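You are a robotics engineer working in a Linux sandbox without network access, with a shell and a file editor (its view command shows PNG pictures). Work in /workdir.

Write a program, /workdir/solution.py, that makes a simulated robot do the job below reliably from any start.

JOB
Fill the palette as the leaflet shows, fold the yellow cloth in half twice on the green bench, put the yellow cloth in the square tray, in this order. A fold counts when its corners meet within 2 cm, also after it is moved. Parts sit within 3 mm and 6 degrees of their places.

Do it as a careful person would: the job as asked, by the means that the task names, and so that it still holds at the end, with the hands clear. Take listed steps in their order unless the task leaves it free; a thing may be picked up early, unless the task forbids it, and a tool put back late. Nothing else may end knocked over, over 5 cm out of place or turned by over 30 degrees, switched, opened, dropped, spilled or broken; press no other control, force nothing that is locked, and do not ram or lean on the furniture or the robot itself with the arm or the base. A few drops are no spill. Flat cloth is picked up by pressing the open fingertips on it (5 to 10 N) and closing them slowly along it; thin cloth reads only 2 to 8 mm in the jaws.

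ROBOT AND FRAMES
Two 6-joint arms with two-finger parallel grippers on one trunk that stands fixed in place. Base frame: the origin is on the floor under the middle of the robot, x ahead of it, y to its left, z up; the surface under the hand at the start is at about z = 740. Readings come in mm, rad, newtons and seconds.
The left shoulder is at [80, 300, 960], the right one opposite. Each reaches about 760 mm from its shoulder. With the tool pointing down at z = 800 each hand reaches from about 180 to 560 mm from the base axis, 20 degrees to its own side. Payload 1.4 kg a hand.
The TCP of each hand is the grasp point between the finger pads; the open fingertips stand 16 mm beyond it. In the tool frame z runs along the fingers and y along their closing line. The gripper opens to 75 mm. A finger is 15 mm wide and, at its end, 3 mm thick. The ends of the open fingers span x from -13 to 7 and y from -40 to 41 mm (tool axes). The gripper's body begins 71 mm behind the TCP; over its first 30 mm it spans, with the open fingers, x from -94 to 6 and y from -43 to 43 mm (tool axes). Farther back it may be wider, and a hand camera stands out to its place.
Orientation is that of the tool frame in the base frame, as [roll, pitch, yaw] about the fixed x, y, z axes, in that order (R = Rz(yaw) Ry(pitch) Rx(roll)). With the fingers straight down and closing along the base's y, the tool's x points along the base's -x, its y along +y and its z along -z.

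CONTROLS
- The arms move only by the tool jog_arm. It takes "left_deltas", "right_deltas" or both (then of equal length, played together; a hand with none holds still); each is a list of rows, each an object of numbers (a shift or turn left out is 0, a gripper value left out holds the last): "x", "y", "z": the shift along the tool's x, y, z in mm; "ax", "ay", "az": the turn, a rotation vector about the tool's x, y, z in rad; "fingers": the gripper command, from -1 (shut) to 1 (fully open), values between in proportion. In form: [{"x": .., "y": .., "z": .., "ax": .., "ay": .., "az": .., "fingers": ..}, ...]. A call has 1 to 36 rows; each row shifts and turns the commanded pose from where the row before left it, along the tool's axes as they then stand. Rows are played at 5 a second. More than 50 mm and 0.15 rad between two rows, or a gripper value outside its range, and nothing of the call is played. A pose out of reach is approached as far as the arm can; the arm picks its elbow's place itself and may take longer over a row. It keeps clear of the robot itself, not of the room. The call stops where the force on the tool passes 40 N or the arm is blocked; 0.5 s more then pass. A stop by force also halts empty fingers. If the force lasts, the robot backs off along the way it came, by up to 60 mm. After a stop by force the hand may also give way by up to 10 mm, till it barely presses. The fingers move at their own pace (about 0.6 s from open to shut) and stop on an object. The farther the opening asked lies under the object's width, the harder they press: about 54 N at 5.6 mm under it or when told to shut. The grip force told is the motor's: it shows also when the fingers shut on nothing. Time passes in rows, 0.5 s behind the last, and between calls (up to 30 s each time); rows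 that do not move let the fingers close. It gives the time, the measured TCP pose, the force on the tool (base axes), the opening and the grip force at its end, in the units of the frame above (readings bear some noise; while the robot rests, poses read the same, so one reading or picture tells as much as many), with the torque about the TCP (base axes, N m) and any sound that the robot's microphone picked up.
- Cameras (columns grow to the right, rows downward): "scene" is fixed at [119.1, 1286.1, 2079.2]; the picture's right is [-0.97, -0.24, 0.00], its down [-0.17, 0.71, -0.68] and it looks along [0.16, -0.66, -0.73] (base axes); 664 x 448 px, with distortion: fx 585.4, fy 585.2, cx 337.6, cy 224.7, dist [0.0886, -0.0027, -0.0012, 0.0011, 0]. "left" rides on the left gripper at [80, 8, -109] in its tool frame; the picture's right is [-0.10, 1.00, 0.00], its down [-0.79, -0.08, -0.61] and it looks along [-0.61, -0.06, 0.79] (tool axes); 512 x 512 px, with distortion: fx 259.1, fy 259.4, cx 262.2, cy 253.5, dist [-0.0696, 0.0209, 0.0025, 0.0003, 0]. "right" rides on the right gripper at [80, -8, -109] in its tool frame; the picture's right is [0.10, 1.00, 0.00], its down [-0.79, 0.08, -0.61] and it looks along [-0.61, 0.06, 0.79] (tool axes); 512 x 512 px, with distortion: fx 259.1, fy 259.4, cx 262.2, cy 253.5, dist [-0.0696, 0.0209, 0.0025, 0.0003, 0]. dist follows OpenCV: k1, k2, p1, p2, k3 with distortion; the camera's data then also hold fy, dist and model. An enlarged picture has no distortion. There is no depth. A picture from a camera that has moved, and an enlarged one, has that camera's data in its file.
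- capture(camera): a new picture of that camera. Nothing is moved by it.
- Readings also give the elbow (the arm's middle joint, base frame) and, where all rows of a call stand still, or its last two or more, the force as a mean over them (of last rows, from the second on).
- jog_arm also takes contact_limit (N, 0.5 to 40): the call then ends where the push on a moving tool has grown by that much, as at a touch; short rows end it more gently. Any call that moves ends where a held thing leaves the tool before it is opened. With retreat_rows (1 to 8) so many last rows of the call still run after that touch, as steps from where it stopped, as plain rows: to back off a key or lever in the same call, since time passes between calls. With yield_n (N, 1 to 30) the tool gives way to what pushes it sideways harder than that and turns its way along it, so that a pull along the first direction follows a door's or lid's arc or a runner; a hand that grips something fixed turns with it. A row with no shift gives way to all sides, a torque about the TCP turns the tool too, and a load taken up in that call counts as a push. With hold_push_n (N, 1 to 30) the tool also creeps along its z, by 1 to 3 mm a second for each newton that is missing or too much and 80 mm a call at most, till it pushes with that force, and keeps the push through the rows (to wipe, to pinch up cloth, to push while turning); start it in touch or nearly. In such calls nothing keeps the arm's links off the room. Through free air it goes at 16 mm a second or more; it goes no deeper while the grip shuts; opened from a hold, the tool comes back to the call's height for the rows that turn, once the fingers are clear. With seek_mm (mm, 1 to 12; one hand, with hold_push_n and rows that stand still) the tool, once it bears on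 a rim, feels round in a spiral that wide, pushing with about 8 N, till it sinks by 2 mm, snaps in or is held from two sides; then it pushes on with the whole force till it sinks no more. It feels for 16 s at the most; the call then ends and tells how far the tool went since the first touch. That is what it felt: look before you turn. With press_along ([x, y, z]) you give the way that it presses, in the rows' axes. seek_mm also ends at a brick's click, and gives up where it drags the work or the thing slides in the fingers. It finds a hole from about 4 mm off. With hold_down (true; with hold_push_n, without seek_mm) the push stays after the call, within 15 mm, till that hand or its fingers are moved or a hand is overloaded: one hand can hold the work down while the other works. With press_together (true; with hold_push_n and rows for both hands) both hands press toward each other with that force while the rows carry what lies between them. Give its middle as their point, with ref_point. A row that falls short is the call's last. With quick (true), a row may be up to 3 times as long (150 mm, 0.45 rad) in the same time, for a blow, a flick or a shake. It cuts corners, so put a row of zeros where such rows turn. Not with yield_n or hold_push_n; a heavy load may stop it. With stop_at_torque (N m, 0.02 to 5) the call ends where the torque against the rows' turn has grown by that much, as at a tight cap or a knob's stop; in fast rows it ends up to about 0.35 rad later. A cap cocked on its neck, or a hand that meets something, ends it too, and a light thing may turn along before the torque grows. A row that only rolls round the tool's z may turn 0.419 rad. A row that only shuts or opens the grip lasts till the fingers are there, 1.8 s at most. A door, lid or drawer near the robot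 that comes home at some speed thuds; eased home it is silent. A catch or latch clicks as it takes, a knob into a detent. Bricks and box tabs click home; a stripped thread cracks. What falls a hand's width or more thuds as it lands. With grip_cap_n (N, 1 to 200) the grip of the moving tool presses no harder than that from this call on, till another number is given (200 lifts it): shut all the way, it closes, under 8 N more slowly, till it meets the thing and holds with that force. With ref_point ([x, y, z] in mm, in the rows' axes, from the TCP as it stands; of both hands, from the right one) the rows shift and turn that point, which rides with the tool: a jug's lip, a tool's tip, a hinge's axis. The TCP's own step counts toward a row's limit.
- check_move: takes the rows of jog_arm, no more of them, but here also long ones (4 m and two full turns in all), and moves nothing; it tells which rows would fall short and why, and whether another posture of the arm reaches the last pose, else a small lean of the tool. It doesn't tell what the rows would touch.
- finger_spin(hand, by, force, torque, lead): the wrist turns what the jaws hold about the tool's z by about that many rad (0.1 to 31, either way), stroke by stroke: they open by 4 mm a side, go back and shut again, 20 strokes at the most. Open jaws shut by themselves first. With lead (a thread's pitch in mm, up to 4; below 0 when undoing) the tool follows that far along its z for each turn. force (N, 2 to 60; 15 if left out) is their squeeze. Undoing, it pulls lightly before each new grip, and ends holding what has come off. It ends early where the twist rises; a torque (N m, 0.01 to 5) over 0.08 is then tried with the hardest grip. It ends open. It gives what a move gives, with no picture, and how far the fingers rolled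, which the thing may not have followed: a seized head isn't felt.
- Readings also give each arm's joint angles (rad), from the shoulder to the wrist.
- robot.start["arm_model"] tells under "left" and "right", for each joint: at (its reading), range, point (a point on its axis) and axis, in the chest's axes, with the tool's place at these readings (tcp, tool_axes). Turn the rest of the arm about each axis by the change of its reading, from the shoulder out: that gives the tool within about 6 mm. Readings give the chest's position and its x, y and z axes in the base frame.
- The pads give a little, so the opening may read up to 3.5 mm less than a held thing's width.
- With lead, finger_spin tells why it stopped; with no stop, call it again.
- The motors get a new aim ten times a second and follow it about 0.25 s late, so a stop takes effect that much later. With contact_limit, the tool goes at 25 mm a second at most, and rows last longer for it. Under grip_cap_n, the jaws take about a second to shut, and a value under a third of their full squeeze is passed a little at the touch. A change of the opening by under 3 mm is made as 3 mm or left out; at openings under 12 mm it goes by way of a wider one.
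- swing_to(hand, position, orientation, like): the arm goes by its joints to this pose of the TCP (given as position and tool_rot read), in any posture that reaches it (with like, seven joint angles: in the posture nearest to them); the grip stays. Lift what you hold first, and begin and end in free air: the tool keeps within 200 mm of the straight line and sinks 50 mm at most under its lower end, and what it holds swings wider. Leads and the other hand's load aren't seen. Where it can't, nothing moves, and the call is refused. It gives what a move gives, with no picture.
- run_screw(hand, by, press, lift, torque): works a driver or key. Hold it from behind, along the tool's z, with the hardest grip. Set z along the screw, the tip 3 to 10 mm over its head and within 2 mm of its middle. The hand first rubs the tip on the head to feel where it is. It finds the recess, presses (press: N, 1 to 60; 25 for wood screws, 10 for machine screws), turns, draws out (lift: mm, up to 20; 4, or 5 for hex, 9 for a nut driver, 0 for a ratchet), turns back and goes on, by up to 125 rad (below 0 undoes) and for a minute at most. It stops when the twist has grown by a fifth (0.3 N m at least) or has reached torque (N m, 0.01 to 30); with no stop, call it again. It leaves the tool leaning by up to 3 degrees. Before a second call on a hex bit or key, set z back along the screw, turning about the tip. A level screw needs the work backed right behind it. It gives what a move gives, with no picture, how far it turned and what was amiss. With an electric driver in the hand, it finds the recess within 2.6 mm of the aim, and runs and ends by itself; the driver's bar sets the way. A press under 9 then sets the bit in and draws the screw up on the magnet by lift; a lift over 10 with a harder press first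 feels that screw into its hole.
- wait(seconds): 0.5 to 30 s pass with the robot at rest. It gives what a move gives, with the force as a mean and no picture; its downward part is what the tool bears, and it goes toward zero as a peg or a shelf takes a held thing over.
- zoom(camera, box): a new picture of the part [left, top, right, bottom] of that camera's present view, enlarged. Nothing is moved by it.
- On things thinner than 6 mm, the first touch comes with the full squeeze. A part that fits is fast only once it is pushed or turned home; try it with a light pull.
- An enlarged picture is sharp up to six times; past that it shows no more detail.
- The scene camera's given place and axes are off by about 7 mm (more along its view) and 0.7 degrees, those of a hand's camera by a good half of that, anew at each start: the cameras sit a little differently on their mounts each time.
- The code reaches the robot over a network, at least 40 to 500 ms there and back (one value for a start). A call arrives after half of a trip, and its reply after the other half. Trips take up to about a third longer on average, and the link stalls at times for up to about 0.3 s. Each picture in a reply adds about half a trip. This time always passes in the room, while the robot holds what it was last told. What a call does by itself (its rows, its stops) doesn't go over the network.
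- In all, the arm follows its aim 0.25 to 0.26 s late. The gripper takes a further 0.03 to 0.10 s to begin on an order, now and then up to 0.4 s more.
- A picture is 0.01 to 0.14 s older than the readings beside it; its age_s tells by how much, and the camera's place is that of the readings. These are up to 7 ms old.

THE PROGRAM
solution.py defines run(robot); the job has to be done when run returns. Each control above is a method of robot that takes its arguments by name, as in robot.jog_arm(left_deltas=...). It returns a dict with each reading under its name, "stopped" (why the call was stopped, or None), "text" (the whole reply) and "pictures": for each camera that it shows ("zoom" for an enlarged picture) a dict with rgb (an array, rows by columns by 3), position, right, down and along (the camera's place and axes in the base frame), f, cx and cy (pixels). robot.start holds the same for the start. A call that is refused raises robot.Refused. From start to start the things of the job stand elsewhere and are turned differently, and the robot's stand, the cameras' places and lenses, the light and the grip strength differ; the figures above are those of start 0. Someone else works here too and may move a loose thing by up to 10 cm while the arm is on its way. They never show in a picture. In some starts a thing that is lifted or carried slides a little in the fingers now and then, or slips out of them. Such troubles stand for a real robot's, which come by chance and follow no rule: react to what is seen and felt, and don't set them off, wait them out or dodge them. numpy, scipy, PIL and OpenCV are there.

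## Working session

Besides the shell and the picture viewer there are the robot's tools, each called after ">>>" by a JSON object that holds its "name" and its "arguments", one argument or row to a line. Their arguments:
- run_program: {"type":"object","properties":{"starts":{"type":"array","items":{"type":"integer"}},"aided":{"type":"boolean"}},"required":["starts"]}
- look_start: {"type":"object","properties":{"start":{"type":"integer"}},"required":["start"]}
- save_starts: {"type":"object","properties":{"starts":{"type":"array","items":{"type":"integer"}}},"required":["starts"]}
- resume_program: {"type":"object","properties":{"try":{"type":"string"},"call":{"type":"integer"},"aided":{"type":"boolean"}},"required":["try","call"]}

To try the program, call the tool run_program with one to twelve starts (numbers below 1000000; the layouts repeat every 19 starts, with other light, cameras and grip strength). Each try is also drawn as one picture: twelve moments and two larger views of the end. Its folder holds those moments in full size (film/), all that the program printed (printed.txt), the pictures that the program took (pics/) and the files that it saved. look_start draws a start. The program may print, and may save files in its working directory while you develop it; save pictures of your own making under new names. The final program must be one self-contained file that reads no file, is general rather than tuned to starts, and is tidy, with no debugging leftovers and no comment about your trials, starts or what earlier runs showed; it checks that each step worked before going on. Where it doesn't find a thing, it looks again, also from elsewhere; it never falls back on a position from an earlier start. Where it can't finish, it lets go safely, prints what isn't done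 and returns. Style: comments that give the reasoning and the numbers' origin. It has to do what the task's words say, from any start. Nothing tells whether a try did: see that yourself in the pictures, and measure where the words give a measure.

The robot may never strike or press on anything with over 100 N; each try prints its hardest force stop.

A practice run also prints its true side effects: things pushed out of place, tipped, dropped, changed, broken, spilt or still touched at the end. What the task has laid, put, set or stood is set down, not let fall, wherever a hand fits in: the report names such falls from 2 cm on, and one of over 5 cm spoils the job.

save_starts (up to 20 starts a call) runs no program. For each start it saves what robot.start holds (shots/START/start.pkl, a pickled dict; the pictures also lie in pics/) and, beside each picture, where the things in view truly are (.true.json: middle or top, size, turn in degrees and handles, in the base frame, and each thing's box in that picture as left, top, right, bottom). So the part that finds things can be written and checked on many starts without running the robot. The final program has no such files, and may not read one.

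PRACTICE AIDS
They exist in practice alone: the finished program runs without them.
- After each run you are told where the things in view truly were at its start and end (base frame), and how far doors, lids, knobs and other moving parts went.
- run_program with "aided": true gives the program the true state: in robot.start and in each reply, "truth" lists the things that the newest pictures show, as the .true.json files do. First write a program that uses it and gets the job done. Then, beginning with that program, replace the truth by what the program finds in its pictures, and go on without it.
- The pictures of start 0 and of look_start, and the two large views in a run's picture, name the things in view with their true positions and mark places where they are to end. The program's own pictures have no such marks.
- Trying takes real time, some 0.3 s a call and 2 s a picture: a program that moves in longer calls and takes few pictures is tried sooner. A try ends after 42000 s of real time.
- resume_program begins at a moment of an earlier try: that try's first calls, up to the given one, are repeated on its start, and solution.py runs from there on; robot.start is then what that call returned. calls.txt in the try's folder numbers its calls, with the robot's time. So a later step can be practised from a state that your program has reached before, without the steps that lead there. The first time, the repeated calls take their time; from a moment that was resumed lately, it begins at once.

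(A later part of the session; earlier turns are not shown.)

```bash
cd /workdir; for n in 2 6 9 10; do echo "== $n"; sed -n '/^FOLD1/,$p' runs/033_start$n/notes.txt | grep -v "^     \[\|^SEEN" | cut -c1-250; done
```

```text
== 2
FOLD1 [[316, 178, 752], [310, -127, 751], [292, -133, 744], [303, 173, 757]] d [ 15  20 300 305 306 312] 0.5 766.0
  rim left corner [ 294.  -135.6  740. ] [ 2.6 -0.4  0. ] rim [ 324.  -136.2  740. ] log 38
  PLOUGH 40 slid [5.1 6.5 7. ] w 4.8 lean 0.2 -0.04 [[-8, -9, 2], [4, 8, 11], [16, -1, -3], [-3, -8, 0]] held [[40, 282, 35], [12, -2, -2], [22, -19, 14], [47, 278, 30]]
  lifted [[308, 169, 754], [320, -89, 769], [315, -118, 762], [300, 165, 757]] d [  9  30 255 259 283 287] 0.47 770.0
  rim right corner [ 439.3 -145.3  740. ] [-9.8 -4.   0. ] rim [ 417.3 -143.7  740. ] log 39
  PLOUGH 38 slid [-0.6 13.4 -0.5] w 2.7 lean 0.3 -0.04 [[6, -4, 0], [0, 1, 0], [0, 0, -1], [6, -3, 0]] held [[104, 274, 83], [102, 27, 24], [104, -2, 27], [113, 271, 82]]
  rim right corner [ 437.8 -144.7  740. ] [-1.5  0.7  0. ] rim [ 415.7 -144.8  740. ] log 40
  PLOUGH 44 slid [-2.6 16.5 -0.5] w 3.4 lean 0.3 -0.04 [[6, -3, 1], [0, 0, 0], [0, 0, 0], [6, -3, 0]] held [[93, 267, 80], [97, 23, 24], [101, -6, 27], [102, 264, 81]]
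  close [[320, 163, 755], [324, 146, 807], [308, 119, 800], [313, 160, 757]] d [ 8 32 53 55 60 64] 0.24 823.0
   lower [305.1 175.4 749. ] seen [318.7 156.9 749. ] log 41
  over [[319, 165, 744], [339, 147, 776], [328, 119, 774], [311, 167, 741]] d [ 9 30 42 49 56 61] 0.24 792.0
   tips [array([351.1, 128.5, 760. ]), array([436.6, 125.7, 760.8])]
  open [[318, 165, 744], [333, 159, 766], [328, 145, 787], [311, 167, 741]] d [ 8 26 27 34 48 54] 0.24 787.0
  free [[316, 165, 743], [319, 183, 741], [316, 177, 756], [311, 167, 741]] d [ 6 16 18 18 18 19] 0.27 761.0
FOLD2 [[316, 165, 743], [319, 183, 741], [316, 177, 756], [311, 167, 741]] d [ 6 16 18 18 18 19] 0.27 761.0
  patting [[316, 165, 742], [319, 185, 744], [315, 174, 754], [311, 167, 741]] d [ 5 15 15 15 20 20] 0.26 761.0
PAT [[315, 165, 743], [319, 184, 741], [317, 179, 754], [311, 167, 741]] d [ 5 14 18 19 19 20] 0.27 761.0
  area 0.27 True [166.7 164.7 166.7 164.7] call 240 log 52 t 345.0
  square True
  rim right corner [383.   15.8 740. ] [0. 0. 0.] rim [383.3  19.7 740. ] log 52
  PLOUGH 44 slid [ 9.9 27.6 -0.5] w 9.2 lean 0.0 -0.07 [[11, 9, 0], [11, 9, 0], [11, 8, 0], [10, 9, 0]] held [[76, 104, 32], [73, 123, 38], [75, 119, 24], [81, 106, 34]]
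  lifted [[326, 178, 743], [332, 196, 741], [330, 191, 754], [322, 180, 741]] d [ 5 14 17 19 19 19] 0.25 768.0
  wall [[301, -102, 743], [308, -87, 746], [303, -97, 755], [296, -100, 741]] d [ 6 13 14 16 17 18] 0.21 818.0
  laid [[306, -224, 748], [312, -219, 755], [306, -230, 762], [302, -224, 746]] d [ 4 10 14 14 15 18] 0.24 784.0
   tips [ 369.9 -368.9  761. ] tray [ 370. -312.  745.] [367.0, -310.0, 755.0] w 8.6
TRAY [[306, -224, 748], [312, -220, 755], [305, -231, 761], [303, -224, 746]] d [ 4 10 13 14 15 17] 0.26 767.0
HOME [[276, -136, 748], [282, -132, 755], [276, -144, 761], [272, -137, 746]] d [ 5 10 14 15 15 17] 0.26 766.0
== 6
FOLD1 [[291, 171, 749], [276, -130, 746], [267, -137, 741], [341, 163, 741]] d [ 12  51 300 301 309 309] 0.49 765.0
  rim left corner [ 267.4 -137.6  740. ] [1.4 0.2 0. ] rim [ 309.3 -140.1  740. ] log 34
  PLOUGH 40 slid [4.  7.4 6.5] w 4.0 lean 0.15 -0.07 [[-5, -11, -4], [5, -5, 3], [12, 14, 8], [-3, -9, 0]] held [[55, 273, 43], [31, -18, 6], [35, -6, 7], [4, 270, 55]]
  lifted [[287, 161, 744], [290, -115, 774], [280, -111, 754], [338, 154, 741]] d [ 23  52 272 272 275 278] 0.46 774.0
  rim right corner [ 412.8 -151.2  740. ] [-10.7  -1.9   0. ] rim [ 390.9 -149.8  740. ] log 35
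  PLOUGH 38 slid [-2.  17.8 -2.6] w 2.6 lean 0.3 -0.07 [[8, -4, 3], [0, 0, 0], [0, 0, 0], [5, -5, 0]] held [[102, 263, 91], [107, 1, 13], [110, 0, 36], [55, 258, 79]]
  rim right corner [ 417.4 -147.4  740. ] [4.6 3.8 0. ] rim [ 395.3 -148.9  740. ] log 36
  PLOUGH 44 slid [-4.  17.9 -2.6] w 2.9 lean 0.3 -0.07 [[9, -1, 6], [0, 0, 0], [0, -1, 0], [1, -1, 0]] held [[99, 261, 80], [108, -2, 14], [112, -3, 36], [57, 254, 75]]
  close [[294, 159, 747], [292, 131, 805], [293, 123, 792], [345, 149, 741]] d [15 52 58 64 77 85] 0.25 833.0
   lower [292.4 172.  743.2] seen [297.2 159.  743.2] log 37
  over [[306, 168, 741], [305, 127, 778], [302, 129, 761], [346, 149, 741]] d [17 44 44 52 55 59] 0.24 793.0
   tips [array([340. , 129.1, 759.4]), array([418.8, 124. , 759.7])]
  open [[300, 166, 741], [312, 165, 754], [303, 146, 781], [346, 149, 741]] d [18 34 40 45 49 59] 0.24 782.0
  free [[295, 167, 741], [299, 177, 742], [296, 171, 755], [346, 149, 741]] d [11 15 15 54 55 56] 0.25 763.0
FOLD2 [[295, 167, 741], [299, 177, 742], [296, 171, 755], [346, 149, 741]] d [11 15 15 54 55 56] 0.25 763.0
  patting [[295, 168, 741], [298, 178, 744], [299, 162, 760], [346, 148, 741]] d [11 20 23 53 55 57] 0.25 763.0
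PAT [[295, 168, 741], [298, 178, 742], [295, 171, 755], [346, 148, 741]] d [10 14 15 55 57 58] 0.25 763.0
  area 0.27 True [163.5 164.1 163.5 164.1] call 213 log 48 t 322.2
  square True
  rim right corner [367.5  14.8 740. ] [0. 0. 0.] rim [367.8  20.  740. ] log 48
  PLOUGH 44 slid [ 8.7 27.4 -1.6] w 10.2 lean 0.0 -0.06 [[-4, 5, 0], [-5, 5, 0], [-2, 2, 0], [-1, 11, 0]] held [[94, 102, 33], [92, 112, 34], [92, 105, 19], [39, 92, 31]]
  lifted [[291, 175, 741], [294, 185, 742], [295, 173, 757], [345, 159, 741]] d [10 17 19 54 56 57] 0.24 772.0
  wall [[302, -96, 741], [306, -88, 742], [304, -101, 755], [353, -120, 741]] d [ 9 15 18 54 56 57] 0.22 819.0
  laid [[304, -223, 747], [306, -221, 753], [301, -238, 763], [301, -224, 746]] d [ 3  7  9 20 22 22] 0.24 784.0
   tips [ 369.8 -370.1  761.3] tray [ 370. -312.  745.] [371.0, -310.0, 755.0] w 9.8
TRAY [[304, -223, 747], [306, -221, 754], [301, -238, 763], [301, -224, 746]] d [ 3  8 10 20 22 22] 0.26 772.0
HOME [[282, -48, 747], [284, -46, 754], [278, -63, 763], [279, -49, 746]] d [ 3  8 10 20 22 22] 0.27 771.0
== 9
FOLD1 [[281, 175, 746], [283, -136, 744], [267, -139, 741], [295, 174, 741]] d [ 15  17 310 311 314 314] 0.49 760.0
  rim left corner [ 269.4 -139.2  740. ] [0.2 3.8 0. ] rim [ 299.4 -141.9  740. ] log 34
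  PLOUGH 40 slid [2.9 3.9 7.2] w 3.1 lean 0.15 -0.01 [[-15, -16, -3], [19, 7, 24], [17, 8, 22], [-3, -16, 0]] held [[48, 278, 56], [-1, -1, -5], [16, -4, -3], [22, 277, 62]]
  lifted [[264, 156, 743], [308, -103, 767], [288, -106, 766], [291, 155, 741]] d [ 20  27 260 262 264 264] 0.46 767.0
  rim right corner [ 413.6 -149.4  740. ] [-10.4  -4.6   0. ] rim [ 391.5 -157.4  740. ] log 35
  PLOUGH 38 slid [-2.3  8.2  2.7] w 2.5 lean 0.3 -0.01 [[5, -5, -1], [0, 0, 0], [0, 0, 0], [6, -5, 0]] held [[107, 278, 106], [84, 34, 24], [103, 30, 31], [80, 278, 98]]
  rim right corner [ 407.3 -157.8  740. ] [-6.3 -8.3  0. ] rim [ 385.3 -159.5  740. ] log 36
  PLOUGH 44 slid [-5.7  7.1  2.6] w 5.3 lean 0.3 -0.01 [[8, -5, -1], [0, 0, 0], [0, 0, 0], [9, -6, 0]] held [[91, 273, 100], [76, 34, 22], [94, 30, 29], [63, 272, 91]]
  close [[278, 147, 743], [313, 146, 801], [294, 143, 801], [306, 144, 741]] d [19 28 60 60 61 68] 0.22 815.0
   lower [282.1 175.4 741.7] seen [280.7 145.5 741.7] log 37
  over [[276, 147, 741], [317, 139, 773], [296, 135, 772], [306, 144, 741]] d [21 30 34 34 39 53] 0.22 783.0
   tips [array([312.9, 119.5, 760.5]), array([390.7, 118.1, 758.2])]
  open [[276, 147, 741], [322, 136, 768], [299, 130, 770], [306, 144, 741]] d [24 30 32 33 41 54] 0.22 779.0
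  free [[276, 147, 741], [316, 171, 741], [305, 139, 775], [306, 144, 741]] d [29 30 34 45 47 48] 0.24 779.0
FOLD2 [[276, 147, 741], [316, 171, 741], [305, 139, 775], [306, 144, 741]] d [29 30 34 45 47 48] 0.24 779.0
  patting [[276, 147, 742], [309, 178, 741], [305, 140, 744], [306, 144, 740]] d [ 6 30 30 34 38 45] 0.24 779.0
PAT [[276, 147, 741], [310, 178, 741], [304, 141, 761], [306, 144, 741]] d [20 30 34 35 42 46] 0.24 779.0
  area 0.25 True [170. 164. 170. 164.] call 234 log 48 t 332.3
  square True
  rim right corner [352.   6. 740.] [0. 0. 0.] rim [352.    7.2 740. ] log 48
  PLOUGH 44 slid [ 2.5 10.7  1.5] w 10.5 lean 0.0 0.0 [[-10, -11, 0], [-14, -10, 0], [-8, -9, 2], [-10, -7, 0]] held [[90, 99, 35], [60, 131, 41], [60, 99, 13], [60, 100, 35]]
  lifted [[267, 137, 741], [297, 168, 741], [297, 132, 762], [297, 137, 741]] d [22 30 31 37 42 43] 0.23 780.0
  wall [[313, -106, 741], [344, -78, 741], [340, -108, 757], [343, -110, 741]] d [16 30 31 32 34 42] 0.21 815.0
  laid [[316, -230, 746], [322, -200, 752], [311, -216, 752], [346, -235, 746]] d [16 19 30 31 40 43] 0.27 776.0
   tips [ 381.9 -366.5  760.4] tray [ 379. -309.  745.] [380.0, -305.0, 755.0] w 9.9
TRAY [[316, -230, 746], [322, -200, 752], [310, -216, 751], [346, -235, 746]] d [16 20 30 31 41 43] 0.29 770.0
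HOME [[335, -160, 746], [345, -131, 752], [331, -144, 751], [364, -168, 746]] d [17 19 30 31 41 42] 0.28 770.0
== 10
FOLD1 [[308, 172, 748], [288, -138, 749], [269, -140, 741], [299, 162, 760]] d [ 18  21 300 304 311 315] 0.5 763.0
  rim left corner [ 273.6 -141.8  740. ] [0.2 2.6 0. ] rim [ 315.3 -146.6  740. ] log 40
  PLOUGH 40 slid [5.5 7.5 5.2] w 2.8 lean 0.2 -0.08 [[-5, -13, 0], [34, 9, 15], [27, 17, 19], [-6, -11, -1]] held [[47, 279, 38], [-3, -1, -2], [23, 1, -3], [54, 272, 24]]
  rim left corner [ 282.1 -145.9  740. ] [ 8.6 -4.   0. ] rim [ 324.  -149.2  740. ] log 41
  PLOUGH 46 slid [5.2 5.6 5.3] w 3.6 lean 0.25 -0.08 [[-2, -6, 0], [5, -14, -2], [16, -8, -11], [-3, -5, 0]] held [[58, 274, 27], [30, -23, -16], [39, -26, 4], [65, 268, 13]]
  lifted [[301, 153, 748], [309, -92, 785], [293, -114, 776], [290, 146, 759]] d [ 17  29 240 248 261 269] 0.46 785.0
  rim right corner [ 409.1 -162.7  740. ] [-19.4  -5.8   0. ] rim [ 387.2 -160.6  740. ] log 42
  PLOUGH 38 slid [-2.  16.  -2.4] w 2.6 lean 0.3 -0.08 [[4, -1, 0], [0, 1, 0], [0, 0, 0], [4, -1, -1]] held [[92, 271, 86], [90, 40, 2], [102, 14, 12], [106, 265, 79]]
  rim right corner [ 414.4 -152.4  740. ] [ 5.2 10.4  0. ] rim [ 392.3 -152.5  740. ] log 43
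  PLOUGH 44 slid [-2.1 19.4 -2.3] w 2.2 lean 0.3 -0.08 [[6, -2, -1], [0, 0, 0], [0, 0, 0], [6, -2, 0]] held [[89, 255, 84], [95, 25, 2], [107, 0, 13], [103, 249, 76]]
  rim right corner [ 411.3 -155.1  740. ] [-3.1 -2.7  0. ] rim [ 389.2 -155.1  740. ] log 44
  PLOUGH 50 slid [-2.6 20.3 -2.4] w 3.0 lean 0.3 -0.08 [[5, -2, 1], [-1, 0, 1], [-2, 3, -1], [4, -1, 0]] held [[83, 253, 79], [91, 25, 0], [103, 4, 13], [98, 247, 72]]
  close [[315, 154, 748], [318, 145, 814], [307, 129, 809], [300, 151, 749]] d [15 20 64 66 67 68] 0.21 833.0
   lower [313.  172.4 758.9] seen [301.9 160.4 758.9] log 45
  over [[304, 156, 742], [317, 153, 788], [304, 134, 783], [299, 154, 741]] d [ 5 24 47 47 48 50] 0.22 797.0
   tips [array([345.5, 129.2, 761.5]), array([402.4, 126.8, 758.9])]
  open [[304, 155, 743], [313, 170, 775], [309, 145, 790], [299, 154, 741]] d [ 5 29 36 40 48 51] 0.22 805.0
  free [[305, 155, 742], [308, 190, 777], [304, 182, 779], [299, 154, 742]] d [ 6  9 46 47 50 51] 0.27 779.0
FOLD2 [[304, 155, 742], [301, 206, 743], [303, 196, 755], [299, 154, 741]] d [ 5 16 43 44 51 52] 0.29 758.0
  patting [[303, 155, 741], [301, 206, 744], [301, 196, 753], [299, 154, 740]] d [ 4 13 43 44 51 52] 0.29 758.0
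PAT [[303, 155, 742], [301, 206, 743], [301, 196, 752], [299, 154, 741]] d [ 4 13 42 43 51 52] 0.3 758.0
  area 0.30 True [186.8 166.  186.8 166. ] call 289 log 56 t 382.1
  square False
  rim right corner [367.6  15.1 740. ] [0. 0. 0.] rim [368.1  21.8 740. ] log 56
  PLOUGH 44 slid [ 6.8 25.7 -1.2] w 10.0 lean 0.0 -0.08 [[-3, 13, 0], [-3, 9, 0], [-5, 5, -1], [-3, 13, 0]] held [[84, 97, 32], [90, 143, 40], [91, 130, 29], [88, 95, 33]]
  lifted [[301, 165, 742], [300, 208, 744], [298, 192, 752], [297, 164, 741]] d [ 4 18 29 30 43 44] 0.26 775.0
  wall [[315, -116, 742], [313, -76, 744], [309, -90, 748], [311, -117, 741]] d [ 4 15 27 28 40 41] 0.23 822.0
  laid [[319, -234, 747], [319, -200, 758], [310, -217, 759], [317, -235, 746]] d [ 2 19 23 23 36 37] 0.27 785.0
   tips [ 385.4 -361.5  760.7] tray [ 385. -306.  745.] [382.0, -306.0, 755.0] w 9.2
TRAY [[319, -234, 747], [319, -200, 758], [310, -216, 758], [317, -235, 746]] d [ 2 18 23 24 36 37] 0.29 769.0
HOME [[343, -210, 747], [342, -175, 757], [334, -192, 757], [342, -211, 746]] d [ 2 19 22 23 36 38] 0.29 768.0
```

```bash
cd /workdir && wc -l src/*.py exp/dev.py exp/cl.py exp/e19.py && cat src/70_fold.py
```

```text
   355 src/10_base.py
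   163 src/20_view.py
   246 src/30_calib.py
   210 src/35_bench.py
   225 src/40_pans.py
   317 src/45_fill.py
    49 src/50_tray.py
   188 src/60_clothsee.py
   415 src/70_fold.py
    79 exp/dev.py
    28 exp/cl.py
    56 exp/e19.py
  2331 total


# ------------------------------------------------------------------ spreading and folding the cloth

PRESS = 7.0   # N, within the 5 to 10 that flat cloth needs
BEYOND = 6.0  # the outer finger stands on the bench this far beyond the cloth, and ploughs its rim into the jaws
ASIDE = 25.0  # an edge is held this far from its corner
TAB = 14.0    # once it is let go, the rim lies this far ahead of the fingertips
HOOK = 27.0   # and this far, where it was turned over and has to unroll
LAYER = 1.0   # the cloth's thickness under a finger
ONE_LAYER = 2.85  # a loop of one layer reads 1.6 to 2.8 mm in the jaws
PARTINGS = np.array([level(angle) for angle in np.pi / 2 + 0.15 * np.arange(-8, 9)])
# More lean toward the other hand, and lean away from the robot.
EASINGS = sorted(((lean, out) for lean in np.arange(-5, 8) / 10 for out in np.arange(10) / 10), key=lambda easing: abs(easing[0]) + easing[1])


def extents(arm, T):
    """How far a hand, its wrist and its shoulder reach toward the other arm's side, for each of the PARTINGS."""
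    wrist = apply(arm.read_of(T), -WRIST_TO_TCP)
    along = arm.side * np.vstack([apply(T, hand_points(42)), wrist, arm.base]) @ PARTINGS.T
    along[-2:] -= 75  # with a gap of 35 mm, the wrists stay 10 mm farther apart than the robot demands
    return -along.min(0)


class Hold:
    """Where the fingertips are to stand at an end of the cloth, and along which heading the jaws close there."""

    def __init__(self, end, turn):
        """At a flat corner they plough the edge that leaves its diagonal at `turn`; anything else they take from both sides."""
        self.end, self.lean = end, 0.0
        if end.flat:
            self.opening, self.aside, self.across = 36.0, ASIDE, heading(end.inward) - turn
            self.tips = end.point + level(heading(end.inward) + turn) * ASIDE + level(self.across) * (self.opening / 2 - BEYOND)
        else:
            self.opening, self.aside, self.across = 44.0, 13.0, heading(end.inward) + np.pi / 2
            self.tips = end.point + end.inward * self.aside

    def moved_by(self, view):
        """How far from its place a picture from close by shows the end; None if it isn't there."""
        end = self.end
        last = outermost(view, end.point + UP * end.height, -end.inward, 32)
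        if last is not None and not end.flat:
            places = yellow_near(view, last, 36) - last
            aside = places[places @ end.inward < 17] @ level(self.across)
            last = last + level(self.across) * (aside.min() + aside.max()) / 2
            self.opening = np.clip(np.ptp(aside) + 14, 34, 56)
        return None if last is None else at_height(last - end.point, 0)


class Folder:
    """Spreads the cloth between palette and tray, folds it twice and lays it in the tray."""

    def __init__(self, rig, palette):
        self.rig, self.palette = rig, palette
        self.bench = self.tray = self.tray_home = self.cloth = None
        self.place = None  # the middle of the spread cloth
        self.hem = None    # the x of the folded cloth's near edge
        self.line = None   # the y midway between the hands that hold it
        self.holds = {}
        self.spoilt = []   # places where the jaws caught more than one layer

    # ---- making room

    def make_room(self):
        """Chooses where the cloth is to lie, and slides the tray to the right of that place."""
        for _ in range(3):
            bench = self.bench = survey(self.rig, self.palette)
            self.tray = find_tray(bench.views)
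            self.tray_home = self.tray if self.tray_home is None else self.tray_home
            points = bench.grid.points(BENCH)
            self.hem = max(bench.near + 35, 285)  # nearer than that, a hand's camera meets the robot
            x, y = points[..., 0], points[..., 1]
            off_tray = np.abs(apply(inverse(self.tray), points)[..., :2]).max(2) > TRAY_HALF + 25
            board = ndimage.binary_opening(bench.wood & off_tray & (bench.to_cloth > 12), iterations=4)
            left_end = y[(bench.palette | board) & (x > 240) & (x < self.hem + SIDE) & (y > 0)].min(initial=400)
            # The tray's middle stays 50 mm from the bench's end, which pictures show up to 15 mm too far out.
            last, apart = bench.right_end + 65, TRAY_HALF + 75 + SIDE / 2
            middle = min(left_end - SIDE / 2 - 10, np.clip(last + apart, 30, 50))
            # Where the leaflet stands close, the open cloth has to lie nearer than the folded one.
            far = bench.far[abs(y[:, 0] - middle) < SIDE / 2].min()
            self.place = np.array([np.clip(far - SIDE - 10, max(bench.near + 35, 245), self.hem) + SIDE / 2, middle, BENCH])
            goal = pose([self.hem + 86, max(last, min(middle - apart, self.tray[1, 3])), TRAY_FLOOR])
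            note('room', self.place, 'tray', self.tray[:3, 3], round(heading(self.tray[:3, 0]), 2), 'goal', goal[:3, 3], 'true', TRUTH['square tray']['centre'], 'end', round(bench.right_end))
            if norm(goal[:3, 3] - self.tray[:3, 3]) < 20 and abs(heading(self.tray[:3, 0])) < 0.12:
                return
            slide_tray(self.rig, bench, self.tray, goal)
        raise Disturbed("the tray doesn't make way")

    # ---- taking hold

    def ways_to(self, arm, hold):
        """The poses, each with its cost, in which the fingers come down on a hold beside the palette and the tray."""
        ways = []
        for turn in (0, 0.2, -0.2) if hold.end.flat else (0, 0.3, -0.3, 0.6, -0.6, 0.9, -0.9):
            for cost, T in stances(self.bench, arm, hold.tips, hold.across + turn):
                fingers = apply(T, finger_points(hold.opening))
                on_palette = within(*apply(inverse(self.palette), fingers).T[:2], np.add(PALETTE_HALF, 3))
                on_wall = abs(np.abs(apply(inverse(self.tray), fingers)[:, :2]).max(1) - TRAY_HALF + 3) < 8
                if not (on_palette | on_wall).any():
                    ways.append((cost + 0.9 * abs(turn), T))
        return ways

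    def grips_for(self, holds):
        """The cheapest stances ({arm: pose}) for two holds ({arm: Hold}) that leave a gap between the hands, or None."""
        costs, poses = [], []
        for arm, hold in holds.items():
            # Each hand has to face the other's hold, or the edge between them twists.
            line = unit(holds[self.rig.other(arm)].tips - hold.tips)
            ways = [(cost, T) for cost, T in self.ways_to(arm, hold) if level(yaw_of(T)) @ line > -0.2]
            costs.append([cost for cost, _ in ways])
            poses.append([T for _, T in ways])
        if not all(poses):
            return None
        reach = [np.array([extents(arm, T) for T in each]) for arm, each in zip(holds, poses)]
        cost = np.add.outer(*costs)
        cost[(reach[0][:, None] + reach[1][None]).min(2) > -35] = np.inf
        best = np.unravel_index(cost.argmin(), cost.shape)
        return {arm: each[index] for arm, each, index in zip(holds, poses, best)} if cost[best] < np.inf else None

    def pairs(self):
        """Pairs of ends, the likeliest neighbouring corners first: (holds, 1 if the cloth lies on the robot's side of them, else -1)."""
        cloth, pairs = self.cloth, []
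        ends = cloth.ends()
        for left, right in ((a, b) for a in ends for b in ends if a.point[1] > b.point[1] + 60):
            line = right.point - left.point
            beyond = np.mean((cloth.points - left.point) @ np.cross(UP, line) > 0)
            # Neighbours are at most a side apart, and have most of the cloth on one side of their line.
            cost = 3.5 * max(0, min(beyond, 1 - beyond) - 0.2) + 4 * (norm(line) > SIDE + 25) - norm(line) / 180
            # Near ends that are too close together are mostly the ends of folds; the far ones were held before.
            cost += 1.2 * max(0, abs(heading(line) + np.pi / 2) - 0.4) + 2.2 * (beyond > 0.5 and norm(line) < SIDE - 28)
            cost += sum(1.5 * any(norm(end.point - point) < 40 for point in self.spoilt) - end.merit for end in (left, right))
            way = 1 if beyond < 0.5 else -1
            pairs.append((cost, {self.rig.left: Hold(left, way * np.pi / 4), self.rig.right: Hold(right, -way * np.pi / 4)}, way))
        return [pair[1:] for pair in sorted(pairs, key=lambda pair: pair[0])]

    def catch(self, arm, T, hold):
        """Pinches an end of the cloth, after a close look at it, till the jaws hold it."""
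        rig = self.rig
        for attempt in range(3):
            rig.move(arm, above(arm, BENCH + 40, T), opening=hold.opening)
            moved = hold.moved_by(rig.look(arm, hold.end.point, 140))
            note('  sight', arm.name, hold.end.flat, hold.end.point, moved, 'true', min(own() - hold.end.point, key=norm), 'log', len(LOG) - 1)
            if moved is None:
                raise Disturbed("the cloth isn't where it was")
            T, hold.end.point = shifted(T, moved), hold.end.point + moved
            pinch(rig, arm, T, hold.opening, PRESS)
            slid, w0 = tips_of(arm.pose) - tips_of(T), arm.width
            rig.play({arm: [above(arm, BENCH + 22, arm.pose)]}, step=10)
            note('  pinch', arm.name, 'slid', slid, 'w', w0, arm.width, 'lean', round(np.arccos(-T[2, 2]), 2), 'yaw', round(yaw_of(T) / DEG), 'held', min(apply(inverse(arm.pose), own()), key=norm))
            if arm.width > ONE_LAYER and hold.end.flat and self.cloth.area > 0.5 * SIDE ** 2 and len(self.spoilt) < 2:
                self.spoilt.append(hold.end.point)
                raise Disturbed("the jaws caught a fold, not a corner")
            if arm.width > 1.2:
                hold.lean = np.arcsin(T[:3, 2] @ level(yaw_of(T)))
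                self.holds[arm] = hold
                return
            rig.fingers([arm], 30, 2)
            rig.move(arm, above(arm, BENCH + 40, arm.pose), step=15)
            T, hold.opening = shifted(T, (level(hold.across) if hold.end.flat else hold.end.inward) * 3), hold.opening + 6
        raise Disturbed("the jaws don't catch the cloth")

    def take(self, grips, holds):
        """Brings the hands in from their own sides, and takes both holds, the doubtful one first."""
        wide = {arm: arm.within_reach(shifted(T, [0, arm.side * 50, 110])) for arm, T in grips.items()}
        self.rig.move_both({arm: [above(arm), wide[arm], above(arm, BENCH + 70, T)] for arm, T in grips.items()}, opening=40)
        self.holds = {}
        for arm in sorted(grips, key=lambda arm: holds[arm].end.flat):
            self.catch(arm, grips[arm], holds[arm])

    def let_go(self, arms, opening=30):
        self.rig.fingers(arms, opening, 2)
        self.rig.move_both({arm: [above(arm, tips_of(arm.pose)[2] + 45, arm.pose)] for arm in arms}, step=20)

    def put_down(self):
        """After a mishap: lowers what the hands still hold onto the middle of the bench, and lets go of it."""
        rig = self.rig
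        holding = [arm for arm in rig.arms if arm.opening == 0 and arm.width > 0.3 and tips_of(arm.pose)[2] > BENCH + 60]
        if holding:
            half = np.clip(self.span() / 2, 90, 120) if len(holding) == 2 else 0
            if len(holding) == 1:
                idle = rig.other(holding[0])
                rig.move(idle, above(idle), parked(idle), opening=40)
            rig.play({arm: [leaning(arm, self.place + [x, arm.side * half, up], -arm.side * (np.pi / 2 if half else 0), 0.03)
                            for x, up in ((-100, 240), (60, 25))] for arm in holding}, step=30)
        self.let_go(rig.arms)

    def span(self):
        return norm(tips_of(self.rig.left.pose) - tips_of(self.rig.right.pose))

    def holding(self, arm, tips, along=0.0):
        """A hand's pose with the cloth between it and the other one; the held edge is square to the heading `along`."""
        for more, out in EASINGS:
            T = on_tips(tips, rot_y(-out) @ hand_down(along - arm.side * np.pi / 2, max(self.holds[arm].lean, 0.1) + more))
            if self.bench.allows(arm, T, BENCH + 38, 0.05, 0) and extents(arm, T)[len(PARTINGS) // 2] + arm.side * self.line < -17:
                return T
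        raise Disturbed("the cloth's place is out of reach")

    def carry(self, half, *stations, step=25, **options):
        """Both hands go through stations (x, height over the bench), `half` to each side of the line."""
        self.rig.move_both({arm: [self.holding(arm, np.array([x, self.line + arm.side * half, BENCH + up])) for x, up in stations]
                            for arm in self.rig.arms}, step=step, loaded=True, **options)
        if min(arm.width for arm in self.rig.arms) < 0.3:
            raise Disturbed("the cloth slipped out of a hand")

    def hang(self, x, half=None):
        """Lifts the cloth clear of the bench and, unless `half` is given, draws it taut; gives half the distance between the hands."""
        rig, known = self.rig, half
        self.line = self.place[1] - sum(arm.side * hold.aside for arm, hold in self.holds.items()) / 2
        half, middle = known or np.clip(self.span() / 2 - 8, 80, 110), np.mean([tips_of(arm.pose) for arm in rig.arms], axis=0)
        rig.move_both({arm: [above(arm, BENCH + 70, arm.pose)] for arm in rig.arms}, step=25)
        self.carry(half, (np.clip(middle[0], 340, 430), 190), (x, SIDE + 5), step=35)
        # The joints give about 1.5 mm a newton, so hands that stay 5 mm behind pull with some 3 N.
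        while not known and half - self.span() / 2 < 5.5 and half < 150:
            half += 13
            self.carry(half, (x, SIDE + 5))
        report('  hang'); note('  half', round(self.span() / 2))
        return known or self.span() / 2

    # ---- spreading

    def lay_out(self, half, way):
        """Swings the hanging cloth down away from the robot (way 1) or toward it, so that its hem trails out flat."""
        def at(along):
            return self.place[0] + way * (along - SIDE / 2)

        self.carry(half, (at(-30), 310), step=35)
        self.rig.wait(0.5)
        self.carry(half, (at(60), 275), (at(190), 150), (at(250), 65), step=45, quick=True)
        self.carry(half, (at(290), 20), step=30)
        report('  laid')
        self.spoilt = []
        self.let_go(self.rig.arms)

    # ---- the first fold

    def near_edge(self):
        """The holds for the first fold, if the cloth lies open with two neighbouring corners toward the robot; else None."""
        frame = self.cloth.frame()
        left, right = (self.cloth.corner_near(point, 45) for point in (frame[3], frame[0]))
        if self.cloth.area < 0.72 * SIDE ** 2 or not (left and right):
            return None
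        line = right.point - left.point
        if max(left.doubt, right.doubt) > 3 or not -20 < norm(line) - SIDE < 20:
            return None
        if any(norm(corner.point - point) < 40 for corner in (left, right) for point in self.spoilt):
            return None
        return {arm: Hold(End(corner.point, level(heading(line) + turn), 1, True, corner.height), -arm.side * np.pi / 4)
                for arm, corner, turn in zip(self.rig.arms, (left, right), (np.pi / 4, 3 * np.pi / 4))}

    def sight_hem(self, guesses, reach):
        """Each hand's picture of the hem's corner on its side, with that corner; None if one isn't there."""
        seen = {}
        for arm, guess in guesses.items():
            view = self.rig.look(arm, guess, 170)
            seen[arm] = view, outermost(view, guess, unit([-1, arm.side, 0]), reach)
        return None if any(corner is None for _, corner in seen.values()) else seen

    def lay_hem(self, half):
        """Lays the lower half of the hanging cloth away from the robot, and comes back over it; gives the hem's corners or None."""
        arms, hem = self.rig.arms, self.hem + 8
        # On the way back the upper half stays taut: lying on the lower one, it would drag that along.
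        self.carry(half, (hem + 30, 262), (hem + 155, 140), (hem + 205, 100), (hem + 175, 112), (hem + 135, 110), step=24)
        report('  back')
        first = self.sight_hem({arm: np.array([hem - 8, self.place[1] + arm.side * SIDE / 2, BENCH]) for arm in arms}, 60)
        if first is None:
            note('  no hem'); return None
        hem = np.mean([corner[0] for _, corner in first.values()])
        self.carry(half, (hem + 100, 94), (hem + 66, 68), step=20)
        second = self.sight_hem({arm: corner for arm, (_, corner) in first.items()}, 32)
        if second is None:
            note('  no hem 2'); return None
        corners = {arm: crossing([first[arm], second[arm]])[0] for arm in arms}
        report('  near'); DEV_HEM(corners)
        line = corners[arms[0]] - corners[arms[1]]
        return corners if abs(norm(line) - SIDE) < 16 and max(corner[2] for corner in corners.values()) < BENCH + 25 else None

    def fold_once(self):
        """Hangs the cloth from its near edge, lays the lower half on the bench and the upper half onto it; tells whether it could."""
        rig, hem = self.rig, self.hem + 8
        wavy = max(0, SIDE - norm(self.holds[rig.left].end.point - self.holds[rig.right].end.point))
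        half = self.hang(hem + 10, (self.span() + wavy) / 2 + 2)
        for _ in range(3):
            corners = self.lay_hem(half)
            if corners:
                break
            self.carry(half, (hem + 130, 200), (hem + 10, SIDE + 20), (hem + 10, SIDE + 5), step=35)
            rig.wait(1.0)
        else:
            self.lay_out(half, -1)
            return False

        def over(corners, ahead, up):
            along = heading(corners[rig.left] - corners[rig.right]) - np.pi / 2
            middle = at_height(sum(corners.values()) / 2, BENCH + up) + level(along) * ahead
            apart = min(half, norm(corners[rig.left] - corners[rig.right]) / 2 - ASIDE + 3)
            return {arm: self.holding(arm, middle + level(along + np.pi / 2) * arm.side * apart, along) for arm in rig.arms}

        rig.move_both({arm: [T] for arm, T in over(corners, TAB + 18, 32).items()}, step=14)
        last = self.sight_hem(corners, 26)
        corners = {arm: corner for arm, (_, corner) in last.items()} if last else corners
        report('  close'); DEV_HEM(corners)
        goals = over(corners, TAB, 14)
        rig.move_both({arm: [T] for arm, T in goals.items()}, step=10)
        rig.settle(goals, 2, 2)
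        report('  over'); note('   tips', [tips_of(arm.pose) for arm in goals])
        self.let_go(rig.arms)
        return True

    # ---- the second fold, and the tray

    def sideways(self, arm, tips, way, pitch=0.0, lean=0.0):
        """A hand's pose with the jaws closing along `way`, and pitched toward it; more, or leant outward, where the reach needs it."""
        for more, out in EASINGS:
            T = pitched(on_tips(tips, hand_down(heading(way) - np.pi / 2, lean + out)), way, pitch + arm.side * more)
            if more >= 0 and self.bench.allows(arm, T, BENCH + 30, 0.05, 24):
                return T
        raise Disturbed("a point is out of reach")

    def ploughing(self, arm, rim, way, opening, lean):
        """The level stance from which a hand ploughs a rim, leant outward as far as the whole stroke needs."""
        for out, turn in sorted(((out, turn) for out in np.arange(15) / 20 for turn in np.arange(6) * -0.15), key=lambda each: each[0] - 1.5 * each[1]):
            closing = level(heading(way) + turn)
            T = on_tips(rim + closing * (opening / 2 - BEYOND + 6 * turn), hand_down(heading(closing) - np.pi / 2, lean + out))
            # Under the push, the hand may give some millimetres toward the robot.
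            stroke = [pitched(shifted(T, closing * go + [-5, 0, up]), -closing, tilt) for go, up, tilt in ((-3, -5, 0.07), (-3, 12, 0.07), (opening / 4, 0, 0.17))]
            if all(self.bench.allows(arm, each, BENCH + 25, 0.04, opening) for each in stroke):
                return T
        raise Disturbed("the cloth's rim is out of reach")

    def plough(self, arm, corner, along, way, opening, layers, lean=0.0):
        """Takes all layers at the cloth's right edge, `along` it from a corner; `way` points into the cloth. Gives the corner as it lay."""
        rig = self.rig
        for _ in range(3):
            T = self.ploughing(arm, corner + along, way, opening, lean)
            rig.move(arm, above(arm, BENCH + 45, T), opening=opening)
            view = rig.look(arm, corner + along, 200); c0 = corner
            if norm(along) > 0:
                corner = outermost(view, corner, -unit(way + unit(along)), 45)
            rim = None if corner is None else outermost(view, corner + along, -way, 40, 8)
            if rim is None:
                raise Disturbed("the cloth isn't where it was")
            corner = at_height(corner, BENCH)
            rim = corner + along + way * ((rim - corner - along) @ way)
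            note('  rim', arm.name, 'corner', corner, corner - c0, 'rim', rim, 'log', len(LOG) - 1); before = own()
            T = self.ploughing(arm, rim, way, opening, lean)
            pinch(rig, arm, T, opening, PRESS + 2, level(yaw_of(T) + np.pi / 2), LAYER * layers)
            note('  PLOUGH', opening, 'slid', tips_of(arm.pose) - tips_of(T), 'w', arm.width, 'lean', round(np.arccos(-T[2, 2]), 2), round(yaw_of(T), 2), (own() - before).astype(int).tolist(), 'held', apply(inverse(arm.pose), own()).astype(int).tolist())
            if arm.width > 1.4 * LAYER * layers:
                return corner
            self.let_go([arm])
            opening += 6
        raise Disturbed("the jaws don't catch the cloth")

    def fold_again(self):
        """Turns the right half of the doubled cloth over onto the left half, like a page."""
        rig, frame = self.rig, self.cloth.frame()
        left, right = rig.arms
        way = unit(frame[2] + frame[3] - frame[0] - frame[1])
        far = np.cross(way, UP)
        lower = self.cloth.corner_near(frame[3], 30)
        lower = frame[3] + UP * 6 if lower is None else lower.point + UP * np.clip(lower.height, 0, 20)
        waiting = self.sideways(right, frame[1] - way * 130 + UP * 110, way, 0, -0.3)
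        rig.move_both({left: [above(left), self.sideways(left, frame[0] + way * 60 + far * 30 + UP * 110, way)],
                       right: [above(right), waiting]}, opening=40)
        corner = self.plough(left, frame[0], far * DEV_ALONG, way, 40, 2)
        starts = {left: at_height(tips_of(left.pose), BENCH)}
        # Pitched, the left hand makes room for the right one.
        rig.move(left, shifted(left.pose, UP * 12), self.sideways(left, starts[left] + way * 8 + UP * 30, way, 0.85), step=15)
        report('  lifted')
        self.plough(right, frame[1], -far * 22, way, 38, 2, -0.3)
        starts[right] = at_height(tips_of(right.pose), BENCH)
        rig.move(right, self.sideways(right, starts[right] + way * 6 + UP * 28, way, -0.1, -0.3), step=15)

        def over(share, up):
            turns = {left: (0.85 + 0.1 * share, 0.0), right: (-0.3 - 0.1 * share, 0.3 * share - 0.2)}
            ends = {arm: at_height(lower, BENCH) - way * HOOK + far * ((start - corner) @ far) for arm, start in starts.items()}
            return {arm: self.sideways(arm, start + share * (ends[arm] - start) + UP * up, way, *turns[arm]) for arm, start in starts.items()}

        def go(*stations, step=22):
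            rig.move_both({arm: [over(*station)[arm] for station in stations] for arm in starts}, step=step)
            if min(left.width, right.width) < 1:
                raise Disturbed("the cloth slipped out of a hand")

        # The arc is some 20 mm lower than a circle, which is what the round of the fold takes up.
        go((0.12, 62), (0.3, 95), (0.5, 105), (0.72, 98), (0.85, 74), (0.9, 56))
        seen = outermost(rig.look(left, lower, 220), lower, unit(way - far), 50)
        report('  close'); note('   lower', lower, 'seen', seen, 'log', len(LOG) - 1)
        lower = lower if seen is None else seen
        go((0.96, 38), (1, 20), step=12)
        rig.settle(over(1, 20), 2, 2)
        report('  over'); note('   tips', [tips_of(arm.pose) for arm in starts]); scene_at(rig, lower, 330); rig.look(left, lower, 200)
        # The left hand draws back along its fingers, which unrolls the loop that it held.
        rig.fingers([right], 24, 2)
        rig.move(right, shifted(right.pose, UP * 8 - right.pose[:3, 2] * 40), step=12)
        rig.fingers([left], 22, 2); report('  open')
        rig.move(left, shifted(left.pose, way * 45 + UP * DEV_RISE), step=10)
        report('  free')
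        rig.move_both({arm: [above(arm, BENCH + 100, shifted(arm.pose, way * arm.side * 30))] for arm in starts})
        return lower

    def put_in_tray(self):
        """Takes the folded cloth by its last fold, where no corner is, and draws it over the tray's wall."""
        rig, arm, frame = self.rig, self.rig.right, self.cloth.frame()
        way, across = unit(frame[2] + frame[3] - frame[0] - frame[1]), self.tray[:3, 1]
        rig.move_both({rig.left: [above(rig.left), parked(rig.left)], arm: [above(arm), self.sideways(arm, (frame[0] + frame[1]) / 2 + UP * 110, way)]})
        self.plough(arm, (frame[0] + frame[1]) / 2, np.zeros(3), way, 44, 4)
        start = at_height(tips_of(arm.pose), BENCH)
        rig.move(arm, self.sideways(arm, start - way * 10 + UP * 35, way), step=15)
        report('  lifted'); scene_at(rig, start, 380)
        stations = [(TRAY_HALF + 40, 50), (TRAY_HALF - 20, 55), (-35, 45), (-58, 15)]
        rig.move(arm, *[self.sideways(arm, self.tray[:3, 3] + across * along + UP * up, across) for along, up in stations[:2]], step=22)
        report('  wall')
        rig.move(arm, *[self.sideways(arm, self.tray[:3, 3] + across * along + UP * up, across) for along, up in stations[2:]], step=16)
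        report('  laid'); note('   tips', tips_of(arm.pose), 'tray', self.tray[:3, 3], TRUTH['square tray']['centre'], 'w', arm.width)
        self.let_go([arm], 26)
```

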